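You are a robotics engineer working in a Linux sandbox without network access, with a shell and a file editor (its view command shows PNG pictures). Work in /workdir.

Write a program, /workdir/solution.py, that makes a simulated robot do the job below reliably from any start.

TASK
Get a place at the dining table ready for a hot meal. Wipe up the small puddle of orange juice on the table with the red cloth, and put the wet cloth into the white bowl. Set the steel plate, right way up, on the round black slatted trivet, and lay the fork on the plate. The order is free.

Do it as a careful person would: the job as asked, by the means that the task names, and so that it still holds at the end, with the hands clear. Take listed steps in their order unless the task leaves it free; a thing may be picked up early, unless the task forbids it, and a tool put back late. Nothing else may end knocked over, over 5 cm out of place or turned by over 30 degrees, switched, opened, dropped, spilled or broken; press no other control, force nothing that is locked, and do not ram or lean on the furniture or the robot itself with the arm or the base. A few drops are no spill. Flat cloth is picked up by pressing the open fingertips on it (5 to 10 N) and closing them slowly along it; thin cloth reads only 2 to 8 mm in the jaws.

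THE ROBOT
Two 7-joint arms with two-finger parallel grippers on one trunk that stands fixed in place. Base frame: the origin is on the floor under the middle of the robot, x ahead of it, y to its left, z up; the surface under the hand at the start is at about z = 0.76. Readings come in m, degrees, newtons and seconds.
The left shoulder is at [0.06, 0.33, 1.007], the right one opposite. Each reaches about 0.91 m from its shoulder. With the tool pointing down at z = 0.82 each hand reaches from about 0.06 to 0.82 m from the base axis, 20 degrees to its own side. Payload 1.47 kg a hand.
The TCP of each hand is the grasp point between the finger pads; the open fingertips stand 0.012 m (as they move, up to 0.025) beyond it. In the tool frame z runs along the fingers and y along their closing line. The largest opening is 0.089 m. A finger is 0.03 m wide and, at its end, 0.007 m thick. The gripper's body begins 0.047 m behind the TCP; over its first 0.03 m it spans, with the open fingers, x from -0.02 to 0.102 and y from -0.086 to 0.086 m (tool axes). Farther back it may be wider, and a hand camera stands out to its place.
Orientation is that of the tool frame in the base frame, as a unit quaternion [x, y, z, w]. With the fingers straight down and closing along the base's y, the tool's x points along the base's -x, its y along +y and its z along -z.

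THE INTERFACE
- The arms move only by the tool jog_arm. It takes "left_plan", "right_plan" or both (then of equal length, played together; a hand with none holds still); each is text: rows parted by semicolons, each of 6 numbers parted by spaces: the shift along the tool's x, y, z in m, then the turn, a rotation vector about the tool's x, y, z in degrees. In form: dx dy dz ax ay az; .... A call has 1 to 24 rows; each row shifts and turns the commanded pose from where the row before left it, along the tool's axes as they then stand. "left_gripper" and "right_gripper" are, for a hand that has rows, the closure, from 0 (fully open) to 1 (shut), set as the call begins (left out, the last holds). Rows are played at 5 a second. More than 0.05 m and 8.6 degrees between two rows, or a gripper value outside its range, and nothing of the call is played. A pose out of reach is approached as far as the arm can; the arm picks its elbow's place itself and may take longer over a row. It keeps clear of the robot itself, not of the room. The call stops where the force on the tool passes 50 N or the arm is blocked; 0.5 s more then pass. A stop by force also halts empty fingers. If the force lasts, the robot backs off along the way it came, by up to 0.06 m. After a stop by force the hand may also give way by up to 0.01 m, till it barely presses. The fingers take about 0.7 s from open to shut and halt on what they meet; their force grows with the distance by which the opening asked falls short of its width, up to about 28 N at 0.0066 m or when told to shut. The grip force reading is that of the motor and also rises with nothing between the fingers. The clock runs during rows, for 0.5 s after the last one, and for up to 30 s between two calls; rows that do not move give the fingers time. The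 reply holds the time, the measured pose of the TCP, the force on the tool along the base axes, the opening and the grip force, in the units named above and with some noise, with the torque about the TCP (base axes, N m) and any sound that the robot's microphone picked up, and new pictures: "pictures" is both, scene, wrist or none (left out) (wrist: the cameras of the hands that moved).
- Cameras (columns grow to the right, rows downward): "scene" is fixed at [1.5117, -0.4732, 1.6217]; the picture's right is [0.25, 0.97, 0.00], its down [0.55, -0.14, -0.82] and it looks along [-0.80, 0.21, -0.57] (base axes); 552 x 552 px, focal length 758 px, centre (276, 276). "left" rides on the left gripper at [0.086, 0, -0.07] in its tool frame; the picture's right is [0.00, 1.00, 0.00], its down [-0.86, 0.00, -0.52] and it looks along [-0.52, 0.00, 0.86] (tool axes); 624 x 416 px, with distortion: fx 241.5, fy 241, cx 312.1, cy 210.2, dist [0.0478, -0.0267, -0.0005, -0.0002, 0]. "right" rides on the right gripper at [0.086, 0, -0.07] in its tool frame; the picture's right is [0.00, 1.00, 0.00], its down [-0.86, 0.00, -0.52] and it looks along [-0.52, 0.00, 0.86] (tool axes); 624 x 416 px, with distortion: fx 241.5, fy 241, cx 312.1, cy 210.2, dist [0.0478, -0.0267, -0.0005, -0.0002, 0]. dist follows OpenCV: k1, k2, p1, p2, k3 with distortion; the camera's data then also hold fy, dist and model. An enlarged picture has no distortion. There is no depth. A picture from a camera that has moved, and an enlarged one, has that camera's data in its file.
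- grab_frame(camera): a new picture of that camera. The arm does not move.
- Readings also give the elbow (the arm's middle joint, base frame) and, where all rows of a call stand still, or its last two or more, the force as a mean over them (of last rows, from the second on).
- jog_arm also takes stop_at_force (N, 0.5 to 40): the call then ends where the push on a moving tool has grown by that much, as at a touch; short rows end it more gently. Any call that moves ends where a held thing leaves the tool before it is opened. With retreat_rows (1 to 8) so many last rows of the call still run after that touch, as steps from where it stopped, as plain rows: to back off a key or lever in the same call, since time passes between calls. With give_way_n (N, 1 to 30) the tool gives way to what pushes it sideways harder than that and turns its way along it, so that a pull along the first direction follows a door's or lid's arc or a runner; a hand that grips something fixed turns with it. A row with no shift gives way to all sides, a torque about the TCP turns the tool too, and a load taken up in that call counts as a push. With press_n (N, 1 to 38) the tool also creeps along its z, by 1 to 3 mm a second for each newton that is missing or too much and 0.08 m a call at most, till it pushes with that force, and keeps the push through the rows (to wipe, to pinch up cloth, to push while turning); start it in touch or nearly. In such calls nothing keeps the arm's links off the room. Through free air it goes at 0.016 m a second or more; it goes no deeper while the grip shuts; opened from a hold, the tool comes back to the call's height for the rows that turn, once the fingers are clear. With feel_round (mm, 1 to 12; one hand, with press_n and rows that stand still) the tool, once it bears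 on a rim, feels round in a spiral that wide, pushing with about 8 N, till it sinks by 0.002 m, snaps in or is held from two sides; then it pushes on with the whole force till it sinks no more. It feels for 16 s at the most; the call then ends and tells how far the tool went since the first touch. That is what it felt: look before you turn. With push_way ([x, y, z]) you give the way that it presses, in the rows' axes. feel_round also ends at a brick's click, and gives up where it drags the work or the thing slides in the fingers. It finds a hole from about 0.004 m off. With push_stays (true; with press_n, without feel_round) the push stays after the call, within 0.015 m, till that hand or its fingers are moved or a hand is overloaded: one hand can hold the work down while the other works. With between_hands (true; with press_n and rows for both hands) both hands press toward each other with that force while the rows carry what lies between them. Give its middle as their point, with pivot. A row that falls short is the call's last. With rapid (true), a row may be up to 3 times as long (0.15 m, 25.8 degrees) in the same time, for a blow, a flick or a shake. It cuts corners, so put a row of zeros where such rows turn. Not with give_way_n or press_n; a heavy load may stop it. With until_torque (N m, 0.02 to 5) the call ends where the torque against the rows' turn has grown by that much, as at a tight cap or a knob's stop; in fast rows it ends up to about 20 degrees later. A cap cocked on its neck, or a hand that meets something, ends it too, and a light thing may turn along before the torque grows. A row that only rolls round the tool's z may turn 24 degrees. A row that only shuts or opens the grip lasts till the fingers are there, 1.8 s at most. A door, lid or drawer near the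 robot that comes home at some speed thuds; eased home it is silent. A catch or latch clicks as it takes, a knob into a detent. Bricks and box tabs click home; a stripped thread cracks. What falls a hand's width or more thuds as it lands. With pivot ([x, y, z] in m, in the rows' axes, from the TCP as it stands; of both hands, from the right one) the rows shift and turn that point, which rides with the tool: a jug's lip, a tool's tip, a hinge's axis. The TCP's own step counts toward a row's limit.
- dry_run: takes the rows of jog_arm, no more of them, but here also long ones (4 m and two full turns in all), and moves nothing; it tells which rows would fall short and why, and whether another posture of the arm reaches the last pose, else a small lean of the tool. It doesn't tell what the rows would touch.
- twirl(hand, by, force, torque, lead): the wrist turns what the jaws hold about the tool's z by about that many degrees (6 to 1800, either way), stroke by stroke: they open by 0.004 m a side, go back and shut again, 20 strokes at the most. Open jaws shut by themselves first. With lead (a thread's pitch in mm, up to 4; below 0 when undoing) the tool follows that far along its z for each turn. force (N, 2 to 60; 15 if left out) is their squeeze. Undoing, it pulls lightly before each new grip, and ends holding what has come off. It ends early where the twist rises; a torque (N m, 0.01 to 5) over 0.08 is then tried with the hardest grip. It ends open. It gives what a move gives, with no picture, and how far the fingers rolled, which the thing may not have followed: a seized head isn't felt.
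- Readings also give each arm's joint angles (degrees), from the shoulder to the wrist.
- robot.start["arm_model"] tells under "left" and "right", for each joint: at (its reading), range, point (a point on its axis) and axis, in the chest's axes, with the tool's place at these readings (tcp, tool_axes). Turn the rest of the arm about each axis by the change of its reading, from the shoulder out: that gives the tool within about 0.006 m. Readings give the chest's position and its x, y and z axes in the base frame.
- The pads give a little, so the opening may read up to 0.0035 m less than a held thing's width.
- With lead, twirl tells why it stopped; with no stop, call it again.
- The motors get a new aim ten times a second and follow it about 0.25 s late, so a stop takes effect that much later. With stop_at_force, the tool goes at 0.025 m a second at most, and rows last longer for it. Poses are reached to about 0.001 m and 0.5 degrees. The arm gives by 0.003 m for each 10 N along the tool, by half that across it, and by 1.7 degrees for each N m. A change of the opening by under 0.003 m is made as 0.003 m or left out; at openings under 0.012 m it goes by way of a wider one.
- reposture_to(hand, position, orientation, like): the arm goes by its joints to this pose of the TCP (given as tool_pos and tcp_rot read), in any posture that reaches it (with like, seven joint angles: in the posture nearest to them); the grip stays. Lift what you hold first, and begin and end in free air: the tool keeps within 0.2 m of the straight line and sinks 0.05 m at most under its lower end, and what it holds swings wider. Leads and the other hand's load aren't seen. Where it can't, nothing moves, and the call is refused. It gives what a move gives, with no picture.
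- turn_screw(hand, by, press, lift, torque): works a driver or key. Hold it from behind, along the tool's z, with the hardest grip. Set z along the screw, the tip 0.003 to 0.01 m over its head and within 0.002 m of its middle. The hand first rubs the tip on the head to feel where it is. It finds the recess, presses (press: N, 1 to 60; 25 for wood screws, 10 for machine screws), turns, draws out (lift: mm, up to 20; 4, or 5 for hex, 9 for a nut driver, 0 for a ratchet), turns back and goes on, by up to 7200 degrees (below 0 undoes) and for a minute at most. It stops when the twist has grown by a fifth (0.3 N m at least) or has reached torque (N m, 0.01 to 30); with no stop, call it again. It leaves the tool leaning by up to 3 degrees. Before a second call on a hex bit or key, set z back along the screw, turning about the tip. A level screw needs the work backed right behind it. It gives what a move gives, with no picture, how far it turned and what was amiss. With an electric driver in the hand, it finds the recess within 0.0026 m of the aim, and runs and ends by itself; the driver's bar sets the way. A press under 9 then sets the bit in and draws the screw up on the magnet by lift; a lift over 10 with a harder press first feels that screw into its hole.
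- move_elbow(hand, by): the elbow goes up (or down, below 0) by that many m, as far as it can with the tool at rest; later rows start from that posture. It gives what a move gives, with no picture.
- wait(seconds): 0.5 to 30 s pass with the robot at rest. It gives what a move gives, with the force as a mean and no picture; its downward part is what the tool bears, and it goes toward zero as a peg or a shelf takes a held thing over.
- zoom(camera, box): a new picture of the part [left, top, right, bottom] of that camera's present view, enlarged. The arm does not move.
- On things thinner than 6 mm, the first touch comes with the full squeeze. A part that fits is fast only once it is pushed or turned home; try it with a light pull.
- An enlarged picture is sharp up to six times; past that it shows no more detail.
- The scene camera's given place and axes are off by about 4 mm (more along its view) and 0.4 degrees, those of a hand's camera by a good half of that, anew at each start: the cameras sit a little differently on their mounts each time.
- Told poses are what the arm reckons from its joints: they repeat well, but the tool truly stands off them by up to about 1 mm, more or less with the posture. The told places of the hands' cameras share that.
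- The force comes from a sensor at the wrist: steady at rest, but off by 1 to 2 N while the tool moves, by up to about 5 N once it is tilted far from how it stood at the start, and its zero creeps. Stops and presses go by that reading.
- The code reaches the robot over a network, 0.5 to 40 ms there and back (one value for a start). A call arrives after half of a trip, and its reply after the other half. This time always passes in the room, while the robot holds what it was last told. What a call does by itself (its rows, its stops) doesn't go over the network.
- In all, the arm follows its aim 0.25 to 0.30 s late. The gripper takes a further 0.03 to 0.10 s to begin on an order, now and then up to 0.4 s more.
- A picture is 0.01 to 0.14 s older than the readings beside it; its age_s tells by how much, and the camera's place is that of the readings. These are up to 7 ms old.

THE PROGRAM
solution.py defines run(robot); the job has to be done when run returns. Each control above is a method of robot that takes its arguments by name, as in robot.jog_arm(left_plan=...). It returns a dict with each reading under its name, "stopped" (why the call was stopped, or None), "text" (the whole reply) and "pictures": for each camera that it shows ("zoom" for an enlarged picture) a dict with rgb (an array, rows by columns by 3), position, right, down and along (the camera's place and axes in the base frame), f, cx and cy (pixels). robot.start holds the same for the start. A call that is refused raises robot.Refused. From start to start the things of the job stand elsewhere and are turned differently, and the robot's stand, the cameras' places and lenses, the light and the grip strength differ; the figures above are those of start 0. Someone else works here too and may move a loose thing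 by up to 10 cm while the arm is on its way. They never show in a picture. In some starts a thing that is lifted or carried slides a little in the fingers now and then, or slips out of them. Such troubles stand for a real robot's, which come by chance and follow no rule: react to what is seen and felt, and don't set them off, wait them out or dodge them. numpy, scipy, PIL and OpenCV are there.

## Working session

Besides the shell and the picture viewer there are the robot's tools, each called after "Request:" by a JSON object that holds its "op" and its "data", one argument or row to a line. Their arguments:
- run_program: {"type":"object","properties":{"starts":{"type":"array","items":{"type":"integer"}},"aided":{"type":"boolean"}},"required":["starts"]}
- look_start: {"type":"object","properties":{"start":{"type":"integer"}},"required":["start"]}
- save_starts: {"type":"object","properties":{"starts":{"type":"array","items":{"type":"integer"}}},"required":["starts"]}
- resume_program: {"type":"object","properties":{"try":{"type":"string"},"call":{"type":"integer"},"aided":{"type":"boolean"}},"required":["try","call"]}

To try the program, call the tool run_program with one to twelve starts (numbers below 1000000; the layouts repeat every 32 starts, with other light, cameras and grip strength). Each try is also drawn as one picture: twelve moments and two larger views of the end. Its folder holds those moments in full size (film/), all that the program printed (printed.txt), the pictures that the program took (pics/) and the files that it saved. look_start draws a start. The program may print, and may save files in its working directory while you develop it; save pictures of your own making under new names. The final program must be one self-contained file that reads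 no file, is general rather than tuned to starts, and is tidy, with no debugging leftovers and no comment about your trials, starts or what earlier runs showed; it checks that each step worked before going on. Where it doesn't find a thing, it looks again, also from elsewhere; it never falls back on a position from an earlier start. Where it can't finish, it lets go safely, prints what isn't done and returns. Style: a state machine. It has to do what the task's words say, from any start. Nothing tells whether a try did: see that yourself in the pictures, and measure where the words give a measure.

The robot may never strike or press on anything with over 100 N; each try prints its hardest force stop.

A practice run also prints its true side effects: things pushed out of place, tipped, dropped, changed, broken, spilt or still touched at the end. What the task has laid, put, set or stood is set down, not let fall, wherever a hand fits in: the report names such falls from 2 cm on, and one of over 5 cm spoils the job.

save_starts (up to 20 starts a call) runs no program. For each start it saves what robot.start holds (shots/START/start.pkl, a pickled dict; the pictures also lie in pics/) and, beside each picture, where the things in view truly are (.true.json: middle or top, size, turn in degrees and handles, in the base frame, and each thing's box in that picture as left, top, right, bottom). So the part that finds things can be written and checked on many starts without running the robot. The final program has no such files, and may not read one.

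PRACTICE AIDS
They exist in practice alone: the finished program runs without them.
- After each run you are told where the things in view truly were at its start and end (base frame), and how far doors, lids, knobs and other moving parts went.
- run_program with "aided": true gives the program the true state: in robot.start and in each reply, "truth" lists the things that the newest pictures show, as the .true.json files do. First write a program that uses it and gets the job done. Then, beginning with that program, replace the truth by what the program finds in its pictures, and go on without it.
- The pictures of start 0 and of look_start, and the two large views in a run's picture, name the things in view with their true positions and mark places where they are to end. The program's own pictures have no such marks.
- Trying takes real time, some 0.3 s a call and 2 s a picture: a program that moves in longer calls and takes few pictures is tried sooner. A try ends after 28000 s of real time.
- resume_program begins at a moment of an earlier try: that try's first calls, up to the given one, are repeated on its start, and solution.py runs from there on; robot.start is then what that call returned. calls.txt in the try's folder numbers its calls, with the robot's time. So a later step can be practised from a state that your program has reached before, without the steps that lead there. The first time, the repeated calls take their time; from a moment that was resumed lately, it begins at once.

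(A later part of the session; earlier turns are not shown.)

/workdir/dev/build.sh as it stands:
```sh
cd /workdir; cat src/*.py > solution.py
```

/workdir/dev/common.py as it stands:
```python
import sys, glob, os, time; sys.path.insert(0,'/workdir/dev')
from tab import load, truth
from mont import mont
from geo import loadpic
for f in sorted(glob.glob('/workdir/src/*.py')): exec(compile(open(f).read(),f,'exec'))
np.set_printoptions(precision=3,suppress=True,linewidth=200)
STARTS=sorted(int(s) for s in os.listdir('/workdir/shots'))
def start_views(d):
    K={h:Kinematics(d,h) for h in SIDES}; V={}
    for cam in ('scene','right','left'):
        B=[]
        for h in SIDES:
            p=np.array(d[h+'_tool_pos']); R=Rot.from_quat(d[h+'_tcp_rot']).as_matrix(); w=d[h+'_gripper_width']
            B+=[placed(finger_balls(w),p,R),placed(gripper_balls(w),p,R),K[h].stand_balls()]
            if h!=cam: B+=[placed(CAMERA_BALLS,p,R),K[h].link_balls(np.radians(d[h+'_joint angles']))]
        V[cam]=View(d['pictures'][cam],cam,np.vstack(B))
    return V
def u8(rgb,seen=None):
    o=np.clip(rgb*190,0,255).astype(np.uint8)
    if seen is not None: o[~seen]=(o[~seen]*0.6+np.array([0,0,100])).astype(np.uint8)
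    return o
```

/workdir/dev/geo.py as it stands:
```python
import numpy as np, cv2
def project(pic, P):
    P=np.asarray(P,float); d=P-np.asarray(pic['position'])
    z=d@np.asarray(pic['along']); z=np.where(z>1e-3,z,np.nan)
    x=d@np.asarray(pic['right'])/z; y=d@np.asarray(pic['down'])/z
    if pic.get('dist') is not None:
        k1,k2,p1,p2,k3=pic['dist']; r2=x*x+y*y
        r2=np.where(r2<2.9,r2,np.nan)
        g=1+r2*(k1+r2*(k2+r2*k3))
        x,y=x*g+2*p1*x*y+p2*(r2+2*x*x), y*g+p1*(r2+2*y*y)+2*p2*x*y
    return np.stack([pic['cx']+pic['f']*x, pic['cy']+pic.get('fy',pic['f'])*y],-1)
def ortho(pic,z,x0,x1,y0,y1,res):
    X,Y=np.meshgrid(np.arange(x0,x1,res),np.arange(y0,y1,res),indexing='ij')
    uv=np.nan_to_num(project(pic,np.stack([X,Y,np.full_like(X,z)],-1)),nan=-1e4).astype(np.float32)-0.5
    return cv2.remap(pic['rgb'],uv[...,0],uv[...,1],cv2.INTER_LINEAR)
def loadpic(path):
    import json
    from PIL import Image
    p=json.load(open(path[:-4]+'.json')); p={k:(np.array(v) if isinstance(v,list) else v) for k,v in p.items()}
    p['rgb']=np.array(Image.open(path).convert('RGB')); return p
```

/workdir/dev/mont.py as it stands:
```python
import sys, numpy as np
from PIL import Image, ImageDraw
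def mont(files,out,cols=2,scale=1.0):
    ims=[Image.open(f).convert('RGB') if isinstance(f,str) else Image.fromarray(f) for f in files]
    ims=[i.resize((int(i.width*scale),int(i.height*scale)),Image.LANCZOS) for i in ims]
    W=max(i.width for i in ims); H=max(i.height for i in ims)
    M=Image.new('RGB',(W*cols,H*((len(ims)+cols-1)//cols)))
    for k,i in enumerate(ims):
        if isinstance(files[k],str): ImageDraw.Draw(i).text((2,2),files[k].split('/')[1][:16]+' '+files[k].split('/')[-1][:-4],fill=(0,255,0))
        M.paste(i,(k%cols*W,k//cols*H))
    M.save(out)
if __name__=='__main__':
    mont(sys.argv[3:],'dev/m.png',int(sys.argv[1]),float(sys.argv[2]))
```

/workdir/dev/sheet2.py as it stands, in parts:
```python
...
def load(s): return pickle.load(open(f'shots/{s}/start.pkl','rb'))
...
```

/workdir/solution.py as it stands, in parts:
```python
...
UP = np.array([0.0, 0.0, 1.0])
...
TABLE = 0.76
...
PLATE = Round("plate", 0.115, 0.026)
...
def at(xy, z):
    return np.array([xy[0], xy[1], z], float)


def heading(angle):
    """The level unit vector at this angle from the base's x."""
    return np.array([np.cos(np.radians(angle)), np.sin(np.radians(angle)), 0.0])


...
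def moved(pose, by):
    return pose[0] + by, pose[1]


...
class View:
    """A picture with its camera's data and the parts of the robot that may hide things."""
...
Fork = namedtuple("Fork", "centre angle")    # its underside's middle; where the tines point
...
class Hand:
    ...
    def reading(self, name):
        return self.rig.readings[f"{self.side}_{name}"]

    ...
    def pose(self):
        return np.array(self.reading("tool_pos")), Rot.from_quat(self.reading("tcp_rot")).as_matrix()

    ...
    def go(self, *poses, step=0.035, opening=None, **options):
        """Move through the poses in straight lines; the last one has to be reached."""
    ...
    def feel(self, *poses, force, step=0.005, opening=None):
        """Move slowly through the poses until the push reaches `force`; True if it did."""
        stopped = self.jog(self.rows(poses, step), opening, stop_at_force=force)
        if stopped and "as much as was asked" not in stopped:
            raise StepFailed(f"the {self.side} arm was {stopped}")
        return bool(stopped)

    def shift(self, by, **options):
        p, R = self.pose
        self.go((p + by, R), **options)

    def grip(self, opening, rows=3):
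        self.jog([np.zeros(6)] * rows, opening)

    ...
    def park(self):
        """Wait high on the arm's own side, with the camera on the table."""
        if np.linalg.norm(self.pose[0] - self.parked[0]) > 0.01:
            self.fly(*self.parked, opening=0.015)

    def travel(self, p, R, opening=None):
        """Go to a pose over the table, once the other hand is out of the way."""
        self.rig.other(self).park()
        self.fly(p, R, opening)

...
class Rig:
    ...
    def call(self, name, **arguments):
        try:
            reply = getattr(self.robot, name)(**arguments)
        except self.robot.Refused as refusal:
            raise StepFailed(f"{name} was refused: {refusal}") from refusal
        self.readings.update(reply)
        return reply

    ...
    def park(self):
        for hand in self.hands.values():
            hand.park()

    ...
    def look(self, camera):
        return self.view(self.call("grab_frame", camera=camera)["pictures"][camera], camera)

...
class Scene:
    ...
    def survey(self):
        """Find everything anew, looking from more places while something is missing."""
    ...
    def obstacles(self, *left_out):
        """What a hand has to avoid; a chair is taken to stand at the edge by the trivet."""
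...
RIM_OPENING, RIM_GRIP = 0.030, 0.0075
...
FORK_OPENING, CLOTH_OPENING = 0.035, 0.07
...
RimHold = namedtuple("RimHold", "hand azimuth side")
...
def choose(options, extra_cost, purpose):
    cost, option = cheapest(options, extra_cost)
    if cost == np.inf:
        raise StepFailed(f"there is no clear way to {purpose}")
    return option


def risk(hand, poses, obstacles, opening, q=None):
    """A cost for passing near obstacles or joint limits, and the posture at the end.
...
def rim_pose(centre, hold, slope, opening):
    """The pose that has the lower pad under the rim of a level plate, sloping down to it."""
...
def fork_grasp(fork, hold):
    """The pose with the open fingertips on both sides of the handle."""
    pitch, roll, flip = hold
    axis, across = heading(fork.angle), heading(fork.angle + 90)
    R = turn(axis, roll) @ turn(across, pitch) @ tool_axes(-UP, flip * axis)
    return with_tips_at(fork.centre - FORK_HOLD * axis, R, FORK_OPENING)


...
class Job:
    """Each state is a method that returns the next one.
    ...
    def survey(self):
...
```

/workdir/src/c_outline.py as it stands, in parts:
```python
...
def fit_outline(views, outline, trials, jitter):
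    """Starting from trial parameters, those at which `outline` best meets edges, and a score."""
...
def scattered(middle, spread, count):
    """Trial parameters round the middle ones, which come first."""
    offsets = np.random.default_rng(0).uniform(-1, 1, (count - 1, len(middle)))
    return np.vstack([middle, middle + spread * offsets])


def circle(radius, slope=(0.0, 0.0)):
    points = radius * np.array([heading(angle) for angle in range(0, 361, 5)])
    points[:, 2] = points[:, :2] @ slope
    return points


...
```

Request:
{"op": "run_program", "data": {
  "starts": [1,2,3,4,6,7],
  "aided": true
}}

```text
start 1: the program ran to its end; ended at 41 s after 34 calls; force stops 0; side effects: steel plate is still touched; picture: runs/012_start1/film.png
truly, at the start (base frame, m): red cloth middle [0.908, -0.151, 0.773], its own corners [[0.857, -0.02, 0.763], [0.831, -0.169, 0.766], [0.851, -0.242, 0.783], [0.966, -0.049, 0.781]], 51% lying open; cereal bowl middle [0.65, -0.29, 0.794], turned -90.0 degrees; steel plate middle [0.405, -0.147, 0.774], turned 127.0 degrees; trivet middle [0.37, 0.17, 0.769], turned -90.0 degrees; fork middle [0.653, 0.099, 0.771], turned 170.0 degrees
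truly, at the end (base frame, m): red cloth middle [0.908, -0.151, 0.773], its own corners [[0.857, -0.02, 0.763], [0.831, -0.169, 0.766], [0.851, -0.242, 0.783], [0.966, -0.049, 0.781]], 51% lying open; cereal bowl middle [0.65, -0.29, 0.794], turned -90.0 degrees; steel plate middle [0.402, -0.148, 0.856], turned 128.0 degrees; trivet middle [0.37, 0.17, 0.769], turned -90.0 degrees; fork middle [0.653, 0.099, 0.771], turned 170.0 degrees
   . plate [ 0.396 -0.143  0.786] trivet [0.365 0.173 0.777] bowl [ 0.647 -0.289  0.827] fork (array([0.65 , 0.102, 0.76 ]), 167) cloth (array([ 0.895, -0.132]), 0.0284) puddle (array([ 0.708, -0.021]), 0.00314) dry False in False
   . hold right (276, 1)
   . plate [ 0.399 -0.143  0.786] [0.363 0.174 0.777]
   . astride [ 0.41  -0.244  0.796] w0.0299 F[ 0.5 -0.2 -0.7] g0.6 m41
   . shut [ 0.41  -0.244  0.792] w0.0129 F[0.6 0.5 2.3] g24.9 m41
   . lifted [ 0.411 -0.253  0.861] w0.0061 F[ 0.9  0.6 -2. ] g24.7 m46
lift 0.027 w 0.0061 T {'centre': [0.404, -0.149, 0.839], 'tilt': 5} held [ 0.399 -0.142  0.86 ] torque [-0.19, 0.02, 0.13] [0.9, 0.6, -2.0]
moved 0.027 w 0.0061 T {'centre': [0.402, 0.051, 0.84], 'tilt': 4} held [0.398 0.057 0.86 ] torque [-0.12, -0.01, 0.05] [0.4, 0.1, -2.4]
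12 0.027 w 0.0061 T {'centre': [0.405, 0.052, 0.856], 'tilt': 4} held [0.4   0.057 0.86 ] torque [-0.21, -0.02, 0.02] [0.3, 0.8, -1.9]
waited 0.027 w 0.0061 T {'centre': [0.402, -0.148, 0.856], 'tilt': 4} held [ 0.398 -0.143  0.861] torque [-0.15, 0.01, 0.08] [0.7, 0.4, -2.2]
dict_keys(['name', 'centre', 'corners', 'top_z', 'own_corners', 'lies_open'])

start 2: the program ran to its end; ended at 43 s after 37 calls; force stops 0; side effects: steel plate is still touched; picture: runs/012_start2/film.png
truly, at the start (base frame, m): red cloth middle [0.908, -0.151, 0.773], its own corners [[0.857, -0.02, 0.763], [0.831, -0.169, 0.766], [0.851, -0.242, 0.783], [0.966, -0.049, 0.781]], 51% lying open; cereal bowl middle [0.65, -0.29, 0.794], turned -90.0 degrees; steel plate middle [0.426, -0.07, 0.774], turned 174.0 degrees; trivet middle [0.37, 0.17, 0.769], turned -90.0 degrees; fork middle [0.766, 0.142, 0.771], turned -125.0 degrees
truly, at the end (base frame, m): red cloth middle [0.908, -0.151, 0.773], its own corners [[0.857, -0.02, 0.763], [0.831, -0.169, 0.766], [0.851, -0.242, 0.783], [0.966, -0.049, 0.781]], 51% lying open; cereal bowl middle [0.65, -0.29, 0.794], turned -90.0 degrees; steel plate middle [0.426, -0.074, 0.837], turned 174.0 degrees; trivet middle [0.37, 0.17, 0.769], turned -90.0 degrees; fork middle [0.766, 0.142, 0.771], turned -125.0 degrees
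   . plate [ 0.424 -0.072  0.786] trivet [0.37  0.166 0.777] bowl [ 0.646 -0.293  0.827] fork (array([0.763, 0.136, 0.76 ]), -123) cloth (array([ 0.901, -0.14 ]), 0.0298) puddle (array([ 0.709, -0.023]), 0.00322) dry False in False
   . hold right (264, 1)
   . plate [ 0.424 -0.072  0.786] [0.37  0.167 0.777]
   . astride [ 0.412 -0.179  0.799] w0.0297 F[-0.1  0.3  0.3] g0.1 m33
   . shut [ 0.412 -0.179  0.795] w0.0123 F[-0.2  0.1  2.6] g27.3 m33
   . lifted [ 0.411 -0.189  0.862] w0.0024 F[-0.1  0.5 -1.3] g24.8 m33
lift 0.021 w 0.0024 T {'centre': [0.426, -0.079, 0.819], 'tilt': 15} held [ 0.423 -0.071  0.859] torque [-0.32, 0.03, -0.04] [-0.1, 0.5, -1.3]
moved 0.021 w 0.0024 T {'centre': [0.425, 0.122, 0.822], 'tilt': 14} held [0.424 0.129 0.86 ] torque [-0.3, 0.02, -0.07] [-0.2, 0.3, -1.5]
12 0.021 w 0.0024 T {'centre': [0.427, 0.124, 0.837], 'tilt': 6} held [0.425 0.126 0.86 ] torque [-0.3, 0.04, 0.0] [0.3, -0.1, -1.6]
waited 0.021 w 0.0024 T {'centre': [0.426, -0.074, 0.837], 'tilt': 6} held [ 0.423 -0.072  0.859] torque [-0.25, 0.01, -0.1] [-0.3, 0.4, -2.0]
dict_keys(['name', 'centre', 'corners', 'top_z', 'own_corners', 'lies_open'])

start 3: the program crashed; ended at 17 s after 14 calls; force stops 0; side effects: none; picture: runs/012_start3/film.png
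truly, at the start (base frame, m): red cloth middle [0.908, -0.151, 0.773], its own corners [[0.857, -0.02, 0.763], [0.831, -0.169, 0.766], [0.851, -0.243, 0.783], [0.966, -0.049, 0.781]], 51% lying open; cereal bowl middle [0.65, -0.29, 0.794], turned -90.0 degrees; steel plate middle [0.405, -0.161, 0.774], turned 110.0 degrees; trivet middle [0.37, 0.17, 0.769], turned -90.0 degrees; fork middle [0.67, 0.15, 0.771], turned -90.0 degrees
truly, at the end (base frame, m): red cloth middle [0.908, -0.151, 0.773], its own corners [[0.857, -0.02, 0.763], [0.831, -0.169, 0.766], [0.851, -0.243, 0.783], [0.966, -0.049, 0.781]], 51% lying open; cereal bowl middle [0.65, -0.29, 0.794], turned -90.0 degrees; steel plate middle [0.405, -0.161, 0.774], turned 110.0 degrees; trivet middle [0.37, 0.17, 0.769], turned -90.0 degrees; fork middle [0.67, 0.15, 0.771], turned -90.0 degrees
   . plate [ 0.403 -0.161  0.786] trivet [0.368 0.169 0.777] bowl [ 0.643 -0.288  0.827] fork (array([0.666, 0.146, 0.76 ]), -90) cloth (array([ 0.899, -0.143]), 0.0297) puddle (array([ 0.706, -0.024]), 0.00311) dry False in False
   . hold right (276, 1)
   . plate [ 0.402 -0.161  0.786] [0.369 0.172 0.777]
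Traceback (most recent call last):
  File "solution.py", line 1500, in run
    job.take_plate(); hand=job.hand; hold=job.hold; c=at(scene.plate,0.86)
    ~~~~~~~~~~~~~~^^
  File "solution.py", line 1298, in take_plate
    raise StepFailed("something is in the way beside the plate")
<run_path>.StepFailed: something is in the way beside the plate

start 4: the program ran to its end; ended at 43 s after 35 calls; force stops 0; side effects: steel plate is still touched; picture: runs/012_start4/film.png
truly, at the start (base frame, m): red cloth middle [0.908, -0.151, 0.773], its own corners [[0.857, -0.02, 0.763], [0.831, -0.169, 0.766], [0.851, -0.243, 0.783], [0.966, -0.049, 0.781]], 51% lying open; cereal bowl middle [0.65, -0.29, 0.794], turned -90.0 degrees; steel plate middle [0.388, -0.158, 0.774], turned -5.0 degrees; trivet middle [0.37, 0.17, 0.769], turned -90.0 degrees; fork middle [0.594, 0.058, 0.771], turned 178.0 degrees; lid middle [0.749, 0.274, 0.771], turned -44.0 degrees
truly, at the end (base frame, m): red cloth middle [0.908, -0.151, 0.773], its own corners [[0.857, -0.02, 0.763], [0.831, -0.169, 0.766], [0.851, -0.243, 0.783], [0.966, -0.049, 0.781]], 51% lying open; cereal bowl middle [0.65, -0.29, 0.794], turned -90.0 degrees; steel plate middle [0.388, -0.158, 0.833], turned -6.0 degrees; trivet middle [0.37, 0.17, 0.769], turned -90.0 degrees; fork middle [0.594, 0.058, 0.771], turned 178.0 degrees
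   . plate [ 0.387 -0.164  0.786] trivet [0.372 0.166 0.777] bowl [ 0.646 -0.295  0.827] fork (array([0.593, 0.053, 0.76 ]), 176) cloth (array([ 0.902, -0.149]), 0.0265) puddle (array([ 0.713, -0.019]), 0.00322) dry False in False
   . hold right (276, 1)
   . plate [ 0.387 -0.163  0.786] [0.372 0.167 0.777]
   . astride [ 0.398 -0.266  0.797] w0.0304 F[0.2 0.5 0.6] g0.0 m40
   . shut [ 0.398 -0.267  0.794] w0.0123 F[0.2 0.6 2.5] g20.8 m41
   . lifted [ 0.399 -0.277  0.861] w0.0024 F[ 0.1  0.7 -1.3] g17.5 m46
lift 0.024 w 0.0024 T {'centre': [0.388, -0.169, 0.818], 'tilt': 15} held [ 0.387 -0.162  0.859] torque [-0.34, -0.02, 0.05] [0.1, 0.7, -1.3]
moved 0.024 w 0.0024 T {'centre': [0.388, 0.038, 0.819], 'tilt': 15} held [0.387 0.037 0.861] torque [-0.37, -0.03, 0.06] [0.3, 0.3, -1.0]
12 0.024 w 0.0024 T {'centre': [0.388, 0.042, 0.833], 'tilt': 7} held [0.387 0.037 0.86 ] torque [-0.37, -0.04, 0.05] [0.0, 0.4, -0.9]
waited 0.024 w 0.0024 T {'centre': [0.388, -0.158, 0.833], 'tilt': 7} held [ 0.387 -0.163  0.859] torque [-0.37, -0.02, 0.06] [0.2, 0.7, -1.1]
dict_keys(['name', 'centre', 'corners', 'top_z', 'own_corners', 'lies_open'])

start 6: the program ran to its end; ended at 42 s after 34 calls; force stops 0; side effects: steel plate is still touched; picture: runs/012_start6/film.png
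truly, at the start (base frame, m): red cloth middle [0.908, -0.201, 0.773], its own corners [[0.857, -0.07, 0.763], [0.831, -0.219, 0.766], [0.851, -0.293, 0.783], [0.966, -0.099, 0.781]], 51% lying open; cereal bowl middle [0.65, -0.34, 0.794], turned -90.0 degrees; steel plate middle [0.414, -0.243, 0.774], turned 172.0 degrees; trivet middle [0.37, 0.12, 0.769], turned -90.0 degrees; fork middle [0.619, 0.047, 0.771], turned -171.0 degrees
truly, at the end (base frame, m): red cloth middle [0.908, -0.201, 0.773], its own corners [[0.857, -0.07, 0.763], [0.831, -0.219, 0.766], [0.851, -0.293, 0.783], [0.966, -0.099, 0.781]], 51% lying open; cereal bowl middle [0.65, -0.34, 0.794], turned -90.0 degrees; steel plate middle [0.413, -0.245, 0.836], turned 173.0 degrees; trivet middle [0.37, 0.12, 0.769], turned -90.0 degrees; fork middle [0.619, 0.047, 0.771], turned -171.0 degrees
   . plate [ 0.417 -0.243  0.786] trivet [0.372 0.121 0.777] bowl [ 0.65  -0.338  0.827] fork (array([0.621, 0.046, 0.76 ]), -172) cloth (array([ 0.905, -0.191]), 0.0267) puddle (array([ 0.71 , -0.073]), 0.00332) dry False in False
   . hold right (276, 1)
   . plate [ 0.413 -0.244  0.786] [0.37  0.121 0.777]
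   . astride [ 0.424 -0.346  0.794] w0.0296 F[-0.4  0.4 -1.3] g0.0 m52
   . shut [ 0.425 -0.346  0.791] w0.0133 F[-0.3  1.9  1.7] g27.0 m53
   . lifted [ 0.424 -0.355  0.861] w0.0060 F[-0.7  0.5 -3.4] g21.1 m59
lift 0.027 w 0.006 T {'centre': [0.413, -0.25, 0.837], 'tilt': 6} held [ 0.412 -0.244  0.86 ] torque [0.02, -0.06, -0.12] [-0.7, 0.5, -3.4]
moved 0.027 w 0.006 T {'centre': [0.412, -0.05, 0.839], 'tilt': 5} held [ 0.412 -0.044  0.861] torque [0.02, -0.07, -0.15] [-0.9, 0.5, -3.3]
12 0.027 w 0.006 T {'centre': [0.413, -0.049, 0.854], 'tilt': 3} held [ 0.414 -0.044  0.861] torque [0.07, -0.06, -0.18] [-1.1, 0.7, -3.6]
waited 0.027 w 0.0024 T {'centre': [0.413, -0.245, 0.836], 'tilt': 7} held [ 0.413 -0.245  0.86 ] torque [0.02, -0.06, -0.18] [-1.2, 0.9, -3.3]
dict_keys(['name', 'centre', 'corners', 'top_z', 'own_corners', 'lies_open'])

start 7: the program ran to its end; ended at 42 s after 35 calls; force stops 0; side effects: steel plate is still touched; picture: runs/012_start7/film.png
truly, at the start (base frame, m): red cloth middle [0.908, -0.101, 0.773], its own corners [[0.857, 0.03, 0.763], [0.831, -0.119, 0.766], [0.851, -0.193, 0.783], [0.966, 0.001, 0.781]], 51% lying open; cereal bowl middle [0.65, -0.24, 0.794], turned -90.0 degrees; steel plate middle [0.413, -0.126, 0.774], turned -132.0 degrees; trivet middle [0.37, 0.22, 0.769], turned -90.0 degrees; fork middle [0.572, 0.168, 0.771], turned -13.0 degrees; lid middle [0.749, 0.324, 0.771], turned -44.0 degrees
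truly, at the end (base frame, m): red cloth middle [0.908, -0.101, 0.773], its own corners [[0.857, 0.03, 0.763], [0.831, -0.119, 0.766], [0.851, -0.193, 0.783], [0.966, 0.001, 0.781]], 51% lying open; cereal bowl middle [0.65, -0.24, 0.794], turned -90.0 degrees; steel plate middle [0.414, -0.128, 0.836], turned -133.0 degrees; trivet middle [0.37, 0.22, 0.769], turned -90.0 degrees; fork middle [0.572, 0.168, 0.771], turned -13.0 degrees
   . plate [ 0.413 -0.124  0.786] trivet [0.37  0.223 0.777] bowl [ 0.647 -0.234  0.827] fork (array([0.572, 0.176, 0.76 ]), -11) cloth (array([ 0.899, -0.098]), 0.0272) puddle (array([0.705, 0.022]), 0.00306) dry False in False
   . hold right (276, 1)
   . plate [ 0.414 -0.124  0.786] [0.371 0.219 0.777]
   . astride [ 0.425 -0.234  0.8  ] w0.0297 F[ 1.8 -0.1  0. ] g0.6 m43
   . shut [ 0.425 -0.233  0.797] w0.0115 F[ 1.5 -0.6  2.6] g25.2 m44
   . lifted [ 0.426 -0.245  0.864] w0.0025 F[ 2.2  0.1 -1.2] g21.9 m48
lift 0.017 w 0.0025 T {'centre': [0.414, -0.134, 0.819], 'tilt': 16} held [ 0.414 -0.124  0.86 ] torque [-0.29, 0.08, 0.3] [2.2, 0.1, -1.2]
moved 0.017 w 0.0025 T {'centre': [0.414, 0.067, 0.822], 'tilt': 15} held [0.414 0.077 0.861] torque [-0.25, 0.06, 0.26] [1.9, -0.4, -1.3]
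12 0.017 w 0.0025 T {'centre': [0.415, 0.071, 0.837], 'tilt': 7} held [0.414 0.075 0.859] torque [-0.34, 0.05, 0.34] [2.3, -0.2, -0.9]
waited 0.017 w 0.0025 T {'centre': [0.414, -0.128, 0.836], 'tilt': 6} held [ 0.413 -0.124  0.858] torque [-0.36, 0.05, 0.32] [2.2, -0.2, -0.9]
dict_keys(['name', 'centre', 'corners', 'top_z', 'own_corners', 'lies_open'])
```

```bash
cd /workdir && for d in runs/012_*; do echo $d; tail -n +3 $d/printed.txt | cut -c1-200; done
```

```text
runs/012_start1
   . plate [ 0.399 -0.143  0.786] [0.363 0.174 0.777]
   . astride [ 0.41  -0.244  0.796] w0.0299 F[ 0.5 -0.2 -0.7] g0.6 m41
   . shut [ 0.41  -0.244  0.792] w0.0129 F[0.6 0.5 2.3] g24.9 m41
   . lifted [ 0.411 -0.253  0.861] w0.0061 F[ 0.9  0.6 -2. ] g24.7 m46
lift 0.027 w 0.0061 T {'centre': [0.404, -0.149, 0.839], 'tilt': 5} held [ 0.399 -0.142  0.86 ] torque [-0.19, 0.02, 0.13] [0.9, 0.6, -2.0]
moved 0.027 w 0.0061 T {'centre': [0.402, 0.051, 0.84], 'tilt': 4} held [0.398 0.057 0.86 ] torque [-0.12, -0.01, 0.05] [0.4, 0.1, -2.4]
12 0.027 w 0.0061 T {'centre': [0.405, 0.052, 0.856], 'tilt': 4} held [0.4   0.057 0.86 ] torque [-0.21, -0.02, 0.02] [0.3, 0.8, -1.9]
waited 0.027 w 0.0061 T {'centre': [0.402, -0.148, 0.856], 'tilt': 4} held [ 0.398 -0.143  0.861] torque [-0.15, 0.01, 0.08] [0.7, 0.4, -2.2]
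dict_keys(['name', 'centre', 'corners', 'top_z', 'own_corners', 'lies_open'])
runs/012_start2
   . plate [ 0.424 -0.072  0.786] [0.37  0.167 0.777]
   . astride [ 0.412 -0.179  0.799] w0.0297 F[-0.1  0.3  0.3] g0.1 m33
   . shut [ 0.412 -0.179  0.795] w0.0123 F[-0.2  0.1  2.6] g27.3 m33
   . lifted [ 0.411 -0.189  0.862] w0.0024 F[-0.1  0.5 -1.3] g24.8 m33
lift 0.021 w 0.0024 T {'centre': [0.426, -0.079, 0.819], 'tilt': 15} held [ 0.423 -0.071  0.859] torque [-0.32, 0.03, -0.04] [-0.1, 0.5, -1.3]
moved 0.021 w 0.0024 T {'centre': [0.425, 0.122, 0.822], 'tilt': 14} held [0.424 0.129 0.86 ] torque [-0.3, 0.02, -0.07] [-0.2, 0.3, -1.5]
12 0.021 w 0.0024 T {'centre': [0.427, 0.124, 0.837], 'tilt': 6} held [0.425 0.126 0.86 ] torque [-0.3, 0.04, 0.0] [0.3, -0.1, -1.6]
waited 0.021 w 0.0024 T {'centre': [0.426, -0.074, 0.837], 'tilt': 6} held [ 0.423 -0.072  0.859] torque [-0.25, 0.01, -0.1] [-0.3, 0.4, -2.0]
dict_keys(['name', 'centre', 'corners', 'top_z', 'own_corners', 'lies_open'])
runs/012_start3
   . plate [ 0.402 -0.161  0.786] [0.369 0.172 0.777]
Traceback (most recent call last):
  File "solution.py", line 1500, in run
    job.take_plate(); hand=job.hand; hold=job.hold; c=at(scene.plate,0.86)
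    ~~~~~~~~~~~~~~^^
  File "solution.py", line 1298, in take_plate
    raise StepFailed("something is in the way beside the plate")
<run_path>.StepFailed: something is in the way beside the plate
runs/012_start4
   . plate [ 0.387 -0.163  0.786] [0.372 0.167 0.777]
   . astride [ 0.398 -0.266  0.797] w0.0304 F[0.2 0.5 0.6] g0.0 m40
   . shut [ 0.398 -0.267  0.794] w0.0123 F[0.2 0.6 2.5] g20.8 m41
   . lifted [ 0.399 -0.277  0.861] w0.0024 F[ 0.1  0.7 -1.3] g17.5 m46
lift 0.024 w 0.0024 T {'centre': [0.388, -0.169, 0.818], 'tilt': 15} held [ 0.387 -0.162  0.859] torque [-0.34, -0.02, 0.05] [0.1, 0.7, -1.3]
moved 0.024 w 0.0024 T {'centre': [0.388, 0.038, 0.819], 'tilt': 15} held [0.387 0.037 0.861] torque [-0.37, -0.03, 0.06] [0.3, 0.3, -1.0]
12 0.024 w 0.0024 T {'centre': [0.388, 0.042, 0.833], 'tilt': 7} held [0.387 0.037 0.86 ] torque [-0.37, -0.04, 0.05] [0.0, 0.4, -0.9]
waited 0.024 w 0.0024 T {'centre': [0.388, -0.158, 0.833], 'tilt': 7} held [ 0.387 -0.163  0.859] torque [-0.37, -0.02, 0.06] [0.2, 0.7, -1.1]
dict_keys(['name', 'centre', 'corners', 'top_z', 'own_corners', 'lies_open'])
runs/012_start6
   . plate [ 0.413 -0.244  0.786] [0.37  0.121 0.777]
   . astride [ 0.424 -0.346  0.794] w0.0296 F[-0.4  0.4 -1.3] g0.0 m52
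   . shut [ 0.425 -0.346  0.791] w0.0133 F[-0.3  1.9  1.7] g27.0 m53
   . lifted [ 0.424 -0.355  0.861] w0.0060 F[-0.7  0.5 -3.4] g21.1 m59
lift 0.027 w 0.006 T {'centre': [0.413, -0.25, 0.837], 'tilt': 6} held [ 0.412 -0.244  0.86 ] torque [0.02, -0.06, -0.12] [-0.7, 0.5, -3.4]
moved 0.027 w 0.006 T {'centre': [0.412, -0.05, 0.839], 'tilt': 5} held [ 0.412 -0.044  0.861] torque [0.02, -0.07, -0.15] [-0.9, 0.5, -3.3]
12 0.027 w 0.006 T {'centre': [0.413, -0.049, 0.854], 'tilt': 3} held [ 0.414 -0.044  0.861] torque [0.07, -0.06, -0.18] [-1.1, 0.7, -3.6]
waited 0.027 w 0.0024 T {'centre': [0.413, -0.245, 0.836], 'tilt': 7} held [ 0.413 -0.245  0.86 ] torque [0.02, -0.06, -0.18] [-1.2, 0.9, -3.3]
dict_keys(['name', 'centre', 'corners', 'top_z', 'own_corners', 'lies_open'])
runs/012_start7
   . plate [ 0.414 -0.124  0.786] [0.371 0.219 0.777]
   . astride [ 0.425 -0.234  0.8  ] w0.0297 F[ 1.8 -0.1  0. ] g0.6 m43
   . shut [ 0.425 -0.233  0.797] w0.0115 F[ 1.5 -0.6  2.6] g25.2 m44
   . lifted [ 0.426 -0.245  0.864] w0.0025 F[ 2.2  0.1 -1.2] g21.9 m48
lift 0.017 w 0.0025 T {'centre': [0.414, -0.134, 0.819], 'tilt': 16} held [ 0.414 -0.124  0.86 ] torque [-0.29, 0.08, 0.3] [2.2, 0.1, -1.2]
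moved 0.017 w 0.0025 T {'centre': [0.414, 0.067, 0.822], 'tilt': 15} held [0.414 0.077 0.861] torque [-0.25, 0.06, 0.26] [1.9, -0.4, -1.3]
12 0.017 w 0.0025 T {'centre': [0.415, 0.071, 0.837], 'tilt': 7} held [0.414 0.075 0.859] torque [-0.34, 0.05, 0.34] [2.3, -0.2, -0.9]
waited 0.017 w 0.0025 T {'centre': [0.414, -0.128, 0.836], 'tilt': 6} held [ 0.413 -0.124  0.858] torque [-0.36, 0.05, 0.32] [2.2, -0.2, -0.9]
dict_keys(['name', 'centre', 'corners', 'top_z', 'own_corners', 'lies_open'])
```

```bash
cd /workdir && cat >> src/c_outline.py <<'E'


def fit_held_plate(views, centre, out):
    """The centre that a held plate would have if it were level, and how far its far side hangs."""
    rim = circle(PLATE.radius)
    beyond = PLATE.radius - rim @ out

    def outlines(trials):
        tilt = np.radians(trials[:, 3:])[..., None]
        return trials[:, None, :3] + rim + beyond[:, None] * ((1 - np.cos(tilt)) * out - np.sin(tilt) * UP)

    trials = scattered(np.r_[centre, 8.0], np.array([0.03, 0.03, 0.003, 20.0]), 8000)
    best, score = fit_outline(views, outlines, trials, np.array([0.003, 0.003, 0.001, 1.5]))
    return best[:3], best[3], score
E
cat > dev/t6.py <<'E'
from common import *
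import pickle
for s in (1,2,4,6,7):
    for tag,V,T,p,R,w,az,side in pickle.load(open(f'/workdir/runs/012_start{s}/data.pkl','rb')):
        V=[View(*v) for v in V]; al=np.degrees(np.arcsin(-R[2,2]))
        held=p-rim_pose(np.zeros(3),RimHold(None,az,side),al,RIM_GRIP)[0]
        o=f'{s} {tag:6s} w{w:.4f} T {np.round(np.array(T["centre"])-held,3)} {T["tilt"]:2d}'
        for sel in (V,V[:2],V[1:]):
            t0=time.time(); c,t,sc=fit_held_plate(sel,held,heading(az)); o+=f' | {np.round((c-held)*1e3)} {t:5.1f} {sc:.2f}'
        print(o,f'{time.time()-t0:.2f}')
E
python dev/t6.py
cat > dev/exp2.py <<'E'

def run(robot):
    global FORK_HOLD
    job=Job(robot); rig=job.rig; scene=job.scene
    scene.survey(); hand=rig.hands['right']
    def tr():
        rig.look('scene'); T={t['name']:t for t in rig.readings['truth']}['fork']; return T
    for FORK_HOLD,pitch,roll,two in ((0.027,0,0,1),(0.008,0,0,1),(0.008,0,12,1),(0.008,30,0,1),(0.008,0,22,1),(0.008,0,-22,1),(0.0,0,22,1),(0.027,30,0,1),(0.027,0,12,1)):
        hand.park(); T=tr()
        fork=Fork(at(T['centre'],TABLE),T['yaw'])
        try:
            opts=[(0,(hand,(p,roll,f))) for p in (pitch,-pitch) for f in (1,-1)]
            _,hold=choose(opts,lambda o:risk(hand,[moved(fork_grasp(fork,o[1]),0.09*UP),fork_grasp(fork,o[1])],scene.obstacles('fork'),0.035)[0],'x')
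        except StepFailed: print('skip'); continue
        grasp=fork_grasp(fork,hold)
        hand.travel(*moved(grasp,0.09*UP),opening=FORK_OPENING); hand.go(moved(grasp,0.02*UP))
        hand.feel(moved(grasp,-0.012*UP),force=3)
        hand.shift(0.002*UP,opening=0.018)
        hand.feel(moved(hand.pose,-0.012*UP),force=3,step=0.002); z=hand.pose[0][2]
        hand.shift(0.0015*UP); hand.grip(0.0); W=[hand.opening]; f=hand.reading('ft_force'); g=hand.pose
        hand.shift(0.05*UP); W.append(hand.opening)
        hand.shift([0,0.08,0]); hand.shift([0,-0.08,0]); W.append(hand.opening)
        rig.call('wait',seconds=8); W.append(hand.opening); T=tr()
        print(FORK_HOLD,hold,f'z {z:.4f} {grasp[0][2]:.4f} {g[0][2]:.4f}',f,W,T['centre'],T.get('tilt'))
        hand.feel(g,force=3); hand.grip(0.025); hand.shift(0.08*UP)
E
sh dev/build.sh; cat dev/exp2.py >> solution.py
```

```text
1 lift   w0.0061 T [ 0.005 -0.007 -0.021]  5 | [-3. -2.  2.]   6.2 0.55 | [-3. -3.  1.]   4.6 0.58 | [-5. -8. -4.]   4.8 0.61 0.20
1 moved  w0.0061 T [ 0.004 -0.006 -0.02 ]  4 | [-4. -6. -6.]   4.1 0.69 | [-3. -6. -3.]   5.0 0.68 | [-3. -4. -6.]   3.0 0.78 0.27
1 12     w0.0061 T [ 0.005 -0.005 -0.004]  4 | [-3. -7. -4.]  -3.4 0.58 | [-2. -5. -2.]  -4.3 0.58 | [-1. -5. -4.]  -4.8 0.65 0.28
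1 waited w0.0061 T [ 0.004 -0.006 -0.005]  4 | [-2. -4. -2.]  -3.8 0.55 | [-3. -4. -1.]  -3.5 0.57 | [-3. -4. -3.]  -4.0 0.59 0.32
2 lift   w0.0024 T [ 0.003 -0.002 -0.043] 15 | [ 1. -1. -4.]  15.6 0.72 | [ 2.  1. -1.]  16.4 0.68 | [ 2. -5. -5.]  15.2 0.77 0.26
2 moved  w0.0024 T [ 0.002 -0.001 -0.04 ] 14 | [ 2.  1. -1.]  13.5 0.70 | [ 1.  2. -2.]  13.4 0.65 | [ 2. -1. -3.]  13.8 0.70 0.30
2 12     w0.0024 T [ 0.003  0.003 -0.024]  6 | [ 3.  1. -1.]   5.6 0.69 | [ 1.  1. -1.]   5.8 0.61 | [ 2. -3. -5.]   6.2 0.72 0.29
2 waited w0.0024 T [ 0.003  0.003 -0.024]  6 | [ 0. -6. -6.]   5.5 0.67 | [ 1. -3. -4.]   6.2 0.64 | [ 0. -3. -4.]   6.1 0.70 0.38
4 lift   w0.0024 T [ 0.001 -0.004 -0.042] 15 | [ 1. -1. -1.]  14.8 0.72 | [ 1. -2.  1.]  15.4 0.73 | [ 2. -0. -2.]  13.9 0.72 0.30
4 moved  w0.0024 T [ 0.     0.003 -0.043] 15 | [ 1. 10.  2.]  16.8 0.74 | [ 1.  4. -3.]  14.7 0.71 | [3. 9. 1.]  14.5 0.77 0.20
4 12     w0.0024 T [ 0.     0.008 -0.027]  7 | [ 0.  8. -1.]   7.4 0.72 | [ 0.  6. -1.]   7.4 0.75 | [ 1.  8. -1.]   7.0 0.74 0.24
4 waited w0.0024 T [ 0.001  0.008 -0.027]  7 | [ 1.  7. -1.]   7.3 0.67 | [2. 4. 1.]   7.6 0.65 | [ 2.  7. -3.]   5.6 0.70 0.21
6 lift   w0.0060 T [ 0.001 -0.006 -0.023]  6 | [ -2. -10.   4.]   6.3 0.55 | [ 1. -6.  3.]   6.4 0.59 | [ -4. -10.  -3.]   4.7 0.56 0.17
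6 moved  w0.0060 T [ 0.    -0.006 -0.022]  5 | [-1. -7.  4.]   5.7 0.61 | [ -0. -13.  -5.]   5.5 0.67 | [-1. -7.  0.]   4.5 0.65 0.20
6 12     w0.0060 T [-0.001 -0.005 -0.006]  3 | [-7. -8.  2.]  -1.2 0.56 | [  0. -14.  -5.]  -1.7 0.59 | [-6. -5. -2.]  -3.8 0.63 0.19
6 waited w0.0024 T [ 0.    -0.001 -0.023]  7 | [-2. -2.  2.]   6.6 0.68 | [-1. -2.  2.]   6.8 0.70 | [-2. -2.  3.]   6.0 0.69 0.18
7 lift   w0.0025 T [-0.001 -0.001 -0.044] 16 | [-3.  5. -0.]  16.8 0.63 | [-1.  7. -1.]  14.7 0.78 | [-4.  3. -4.]  15.7 0.73 0.31
7 moved  w0.0025 T [-0.001 -0.001 -0.042] 15 | [-4.  5. -0.]  16.6 0.62 | [-1.  6. -1.]  14.1 0.75 | [-3.  5. -1.]  16.6 0.67 0.19
7 12     w0.0025 T [-0.     0.005 -0.025]  7 | [-2.  4.  1.]   7.6 0.59 | [0. 6. 1.]   5.8 0.72 | [-4.  5. -1.]   8.3 0.68 0.30
7 waited w0.0025 T [ 0.     0.005 -0.025]  6 | [-3.  1. -4.]   5.3 0.61 | [-1.  7. -0.]   5.6 0.69 | [-3.  2. -4.]   5.9 0.69 0.26
```

Request:
{"op": "run_program", "data": {
  "starts": [24],
  "aided": true
}}

```text
start 24: the program crashed; ended at 25 s after 19 calls; force stops 0; side effects: table fork was dropped, not set down; fork was let fall 5 cm into its place; picture: runs/013_start24/film.png
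truly, at the start (base frame, m): red cloth middle [0.908, -0.151, 0.773], its own corners [[0.857, -0.02, 0.763], [0.831, -0.169, 0.766], [0.851, -0.242, 0.783], [0.966, -0.049, 0.781]], 51% lying open; cereal bowl middle [0.65, -0.29, 0.794], turned -90.0 degrees; steel plate middle [0.39, -0.061, 0.774], turned -86.0 degrees; trivet middle [0.37, 0.17, 0.769], turned -90.0 degrees; fork middle [0.581, 0.087, 0.771], turned 109.0 degrees
truly, at the end (base frame, m): red cloth middle [0.908, -0.151, 0.773], its own corners [[0.857, -0.02, 0.763], [0.831, -0.169, 0.766], [0.851, -0.242, 0.783], [0.966, -0.049, 0.781]], 51% lying open; cereal bowl middle [0.65, -0.29, 0.794], turned -90.0 degrees; steel plate middle [0.39, -0.061, 0.774], turned -86.0 degrees; trivet middle [0.37, 0.17, 0.769], turned -90.0 degrees; fork middle [0.585, 0.159, 0.771], turned 107.0 degrees; lid middle [0.749, 0.274, 0.771], turned -44.0 degrees; toothpick tube middle [0.763, 0.289, 0.771], turned -44.0 degrees; bag of snacks middle [0.796, 0.404, 0.792]
Traceback (most recent call last):
  File "solution.py", line 1525, in run
    hand.shift([0,0.08,0]); hand.shift([0,-0.08,0]); W.append(hand.opening)
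    ~~~~~~~~~~^^^^^^^^^^^^
  File "solution.py", line 688, in shift
    self.go((p + by, R), **options)
    ~~~~~~~^^^^^^^^^^^^^^^^^^^^^^^^
  File "solution.py", line 673, in go
    raise StepFailed(f"the {self.side} arm was {stopped}")
<run_path>.StepFailed: the right arm was stopped in row 3 (right hand): the held thing left the tool; the commanded pose is now the measured one
```

```bash
cd /workdir && python - <<'E'
s=open('dev/exp2.py').read()
a=s.index("        hand.shift(0.05*UP)")
s=s[:a]+'''        try:
            hand.shift(0.03*UP); W.append(hand.opening)
            hand.shift([0,0.08,0]); W.append(hand.opening); hand.shift([0,-0.08,0]); W.append(hand.opening)
            rig.call('wait',seconds=6); W.append(hand.opening); T=tr()
            hand.feel(g,force=3)
        except StepFailed as e: W.append('LOST'); T=tr()
        print(FORK_HOLD,hold,f'z {z:.4f} {grasp[0][2]:.4f} {g[0][2]:.4f}',f,W,T['centre'][2],T.get('tilt'))
        hand.grip(0.025); hand.shift(0.08*UP)
'''
open('dev/exp2.py','w').write(s)
E
sh dev/build.sh; cat dev/exp2.py >> solution.py
```

```text
(no output)
```

Request:
{"op": "run_program", "data": {
  "starts": [24,26,21],
  "aided": true
}}

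```text
start 24: the program ran to its end; ended at 167 s after 109 calls; force stops 0; side effects: none; picture: runs/014_start24/film.png
truly, at the start (base frame, m): red cloth middle [0.908, -0.151, 0.773], its own corners [[0.857, -0.02, 0.763], [0.831, -0.169, 0.766], [0.851, -0.242, 0.783], [0.966, -0.049, 0.781]], 51% lying open; cereal bowl middle [0.65, -0.29, 0.794], turned -90.0 degrees; steel plate middle [0.39, -0.061, 0.774], turned -86.0 degrees; trivet middle [0.37, 0.17, 0.769], turned -90.0 degrees; fork middle [0.581, 0.087, 0.771], turned 109.0 degrees
truly, at the end (base frame, m): red cloth middle [0.908, -0.151, 0.773], its own corners [[0.857, -0.02, 0.763], [0.831, -0.169, 0.766], [0.851, -0.242, 0.783], [0.966, -0.049, 0.781]], 51% lying open; cereal bowl middle [0.65, -0.29, 0.794], turned -90.0 degrees; steel plate middle [0.39, -0.061, 0.774], turned -86.0 degrees; trivet middle [0.37, 0.17, 0.769], turned -90.0 degrees; fork middle [0.627, 0.174, 0.771], turned 113.0 degrees
0.027 (0, 0, 1) z 0.7852 0.7843 0.7871 [0.5, 0.2, 1.4] [0.0097, 0.0097, 0.0097, 0.0097, 0.0097] 0.801 1
0.008 (0, 0, 1) z 0.7851 0.7843 0.7863 [-0.1, 0.5, 0.1] [0.0, 0.0, 0.0, 0.0, 0.0] 0.771 0
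skip
0.008 (-30, 0, 1) z 0.7891 0.7871 0.7902 [-0.1, 0.3, 0.1] [0.0084, 0.0084, 0.0084, 0.0084, 0.0084] 0.801 0
skip
0.008 (0, -22, 1) z 0.7887 0.7917 0.7950 [0.2, 0.0, 4.9] [0.0, 0.0, 0.0, 0.0, 0.0] 0.769 99
skip
0.027 (-30, 0, 1) z 0.7894 0.7871 0.7906 [0.5, 0.3, 0.7] [0.0032, 0.0032, 'LOST'] 0.771 0
skip

start 26: the program crashed; ended at 229 s after 144 calls; force stops 0; side effects: fork was let fall 2 cm into its place; picture: runs/014_start26/film.png
truly, at the start (base frame, m): red cloth middle [0.908, -0.151, 0.773], its own corners [[0.857, -0.02, 0.763], [0.831, -0.169, 0.766], [0.851, -0.243, 0.783], [0.966, -0.049, 0.781]], 51% lying open; cereal bowl middle [0.65, -0.29, 0.794], turned -90.0 degrees; steel plate middle [0.396, -0.114, 0.774], turned 104.0 degrees; trivet middle [0.37, 0.17, 0.769], turned -90.0 degrees; fork middle [0.63, -0.058, 0.771], turned 92.0 degrees
truly, at the end (base frame, m): red cloth middle [0.908, -0.151, 0.773], its own corners [[0.857, -0.02, 0.763], [0.831, -0.169, 0.766], [0.851, -0.243, 0.783], [0.966, -0.049, 0.781]], 51% lying open; cereal bowl middle [0.65, -0.29, 0.794], turned -90.0 degrees; steel plate middle [0.396, -0.114, 0.774], turned 104.0 degrees; trivet middle [0.37, 0.17, 0.769], turned -90.0 degrees; fork middle [0.664, -0.011, 0.769], turned 106.0 degrees; lid middle [0.749, 0.274, 0.771], turned -44.0 degrees; toothpick tube middle [0.763, 0.289, 0.771], turned -44.0 degrees; spoon middle [0.926, -0.376, 0.768], turned 90.0 degrees
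0.027 (0, 0, 1) z 0.7850 0.7843 0.7858 [0.0, -0.1, 0.5] [0.0097, 0.0097, 0.0097, 0.0097, 0.0097] 0.801 0
0.008 (0, 0, 1) z 0.7847 0.7843 0.7857 [-0.3, 0.0, 0.6] [0.0086, 0.0086, 0.0086, 0.0086, 0.0086] 0.801 0
0.008 (0, 12, 1) z 0.7871 0.7889 0.7881 [-0.2, -0.8, 0.7] [0.0086, 0.0086, 0.0086, 0.0086, 0.0086] 0.801 0
0.008 (-30, 0, 1) z 0.7889 0.7871 0.7898 [0.0, 0.0, 0.3] [0.0086, 0.0086, 0.0086, 0.0086, 0.0086] 0.801 0
skip
0.008 (0, -22, 1) z 0.7883 0.7917 0.7901 [-0.4, -0.1, 0.3] [0.0, 0.0, 0.0, 0.0, 0.0] 0.769 99
skip
0.027 (-30, 0, 1) z 0.7887 0.7871 0.7898 [-0.6, 0.1, 0.2] [0.0031, 0.0031, 0.0031, 0.0031, 0.0031] 0.801 90
0.027 (0, 12, -1) z 0.7871 0.7889 0.7884 [-0.6, 0.5, -0.1] [0.0031, 0.0031, 'LOST'] 0.799 101
Traceback (most recent call last):
  File "solution.py", line 1531, in run
    hand.grip(0.025); hand.shift(0.08*UP)
                      ~~~~~~~~~~^^^^^^^^^
  File "solution.py", line 688, in shift
    self.go((p + by, R), **options)
    ~~~~~~~^^^^^^^^^^^^^^^^^^^^^^^^
  File "solution.py", line 677, in go
    raise StepFailed(f"the {self.side} arm fell short of its aim")
<run_path>.StepFailed: the right arm fell short of its aim

start 21: the program ran to its end; ended at 296 s after 185 calls; force stops 0; side effects: none; picture: runs/014_start21/film.png
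truly, at the start (base frame, m): red cloth middle [0.677, -0.536, 0.773], its own corners [[0.733, -0.408, 0.763], [0.609, -0.495, 0.766], [0.572, -0.561, 0.783], [0.79, -0.505, 0.781]], 51% lying open; cereal bowl middle [0.396, -0.452, 0.794], turned -135.0 degrees; steel plate middle [0.309, -0.204, 0.774], turned 30.0 degrees; trivet middle [0.523, 0.071, 0.769], turned -135.0 degrees; fork middle [0.609, -0.21, 0.771], turned 48.0 degrees; spoon middle [0.531, -0.708, 0.768], turned 45.0 degrees
truly, at the end (base frame, m): red cloth middle [0.677, -0.536, 0.773], its own corners [[0.733, -0.408, 0.763], [0.609, -0.495, 0.766], [0.572, -0.561, 0.783], [0.79, -0.505, 0.781]], 51% lying open; cereal bowl middle [0.396, -0.452, 0.794], turned -135.0 degrees; steel plate middle [0.309, -0.204, 0.774], turned 30.0 degrees; trivet middle [0.523, 0.071, 0.769], turned -135.0 degrees; fork middle [0.607, -0.124, 0.769], turned 23.0 degrees; lid middle [0.865, -0.123, 0.771], turned -89.0 degrees; toothpick tube middle [0.885, -0.122, 0.771], turned -89.0 degrees; bag of snacks middle [0.99, -0.065, 0.792]
0.027 (0, 0, 1) z 0.7854 0.7843 0.7864 [-0.2, -0.3, 0.5] [0.0, 0.0, 0.0, 0.0, 0.0] 0.771 0
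0.008 (0, 0, 1) z 0.7853 0.7843 0.7863 [0.0, -0.7, 0.1] [0.0086, 0.0086, 0.0086, 0.0086, 0.0086] 0.802 0
0.008 (0, 12, 1) z 0.7876 0.7889 0.7887 [-0.7, -0.8, 0.3] [0.0086, 0.0086, 0.0086, 0.0086, 0.0086] 0.801 0
0.008 (-30, 0, 1) z 0.7894 0.7871 0.7902 [0.4, -0.1, 0.3] [0.0086, 0.0086, 0.0086, 0.0086, 0.0086] 0.8 4
0.008 (0, 22, 1) z 0.7889 0.7917 0.7938 [-0.4, -0.1, 5.4] [0.0031, 0.0031, 0.0031, 0.0031, 0.0031] 0.799 68
0.008 (0, -22, 1) z 0.7889 0.7917 0.7904 [-0.3, -0.5, -0.1] [0.0031, 0.0031, 0.0035, 0.0031, 0.0031] 0.798 110
0.0 (0, 22, 1) z 0.7888 0.7917 0.7924 [-0.3, -0.8, 2.8] [0.0031, 0.0031, 0.0031, 0.0031, 0.0031] 0.801 70
0.027 (-30, 0, 1) z 0.7894 0.7871 0.7914 [0.6, -0.2, 2.5] [0.0031, 0.0031, 0.0031, 0.0031, 0.0031] 0.801 89
0.027 (0, 12, 1) z 0.7877 0.7889 0.7890 [0.3, -0.4, -0.1] [0.0031, 0.0031, 0.0031, 0.0031, 0.0031] 0.802 78
```

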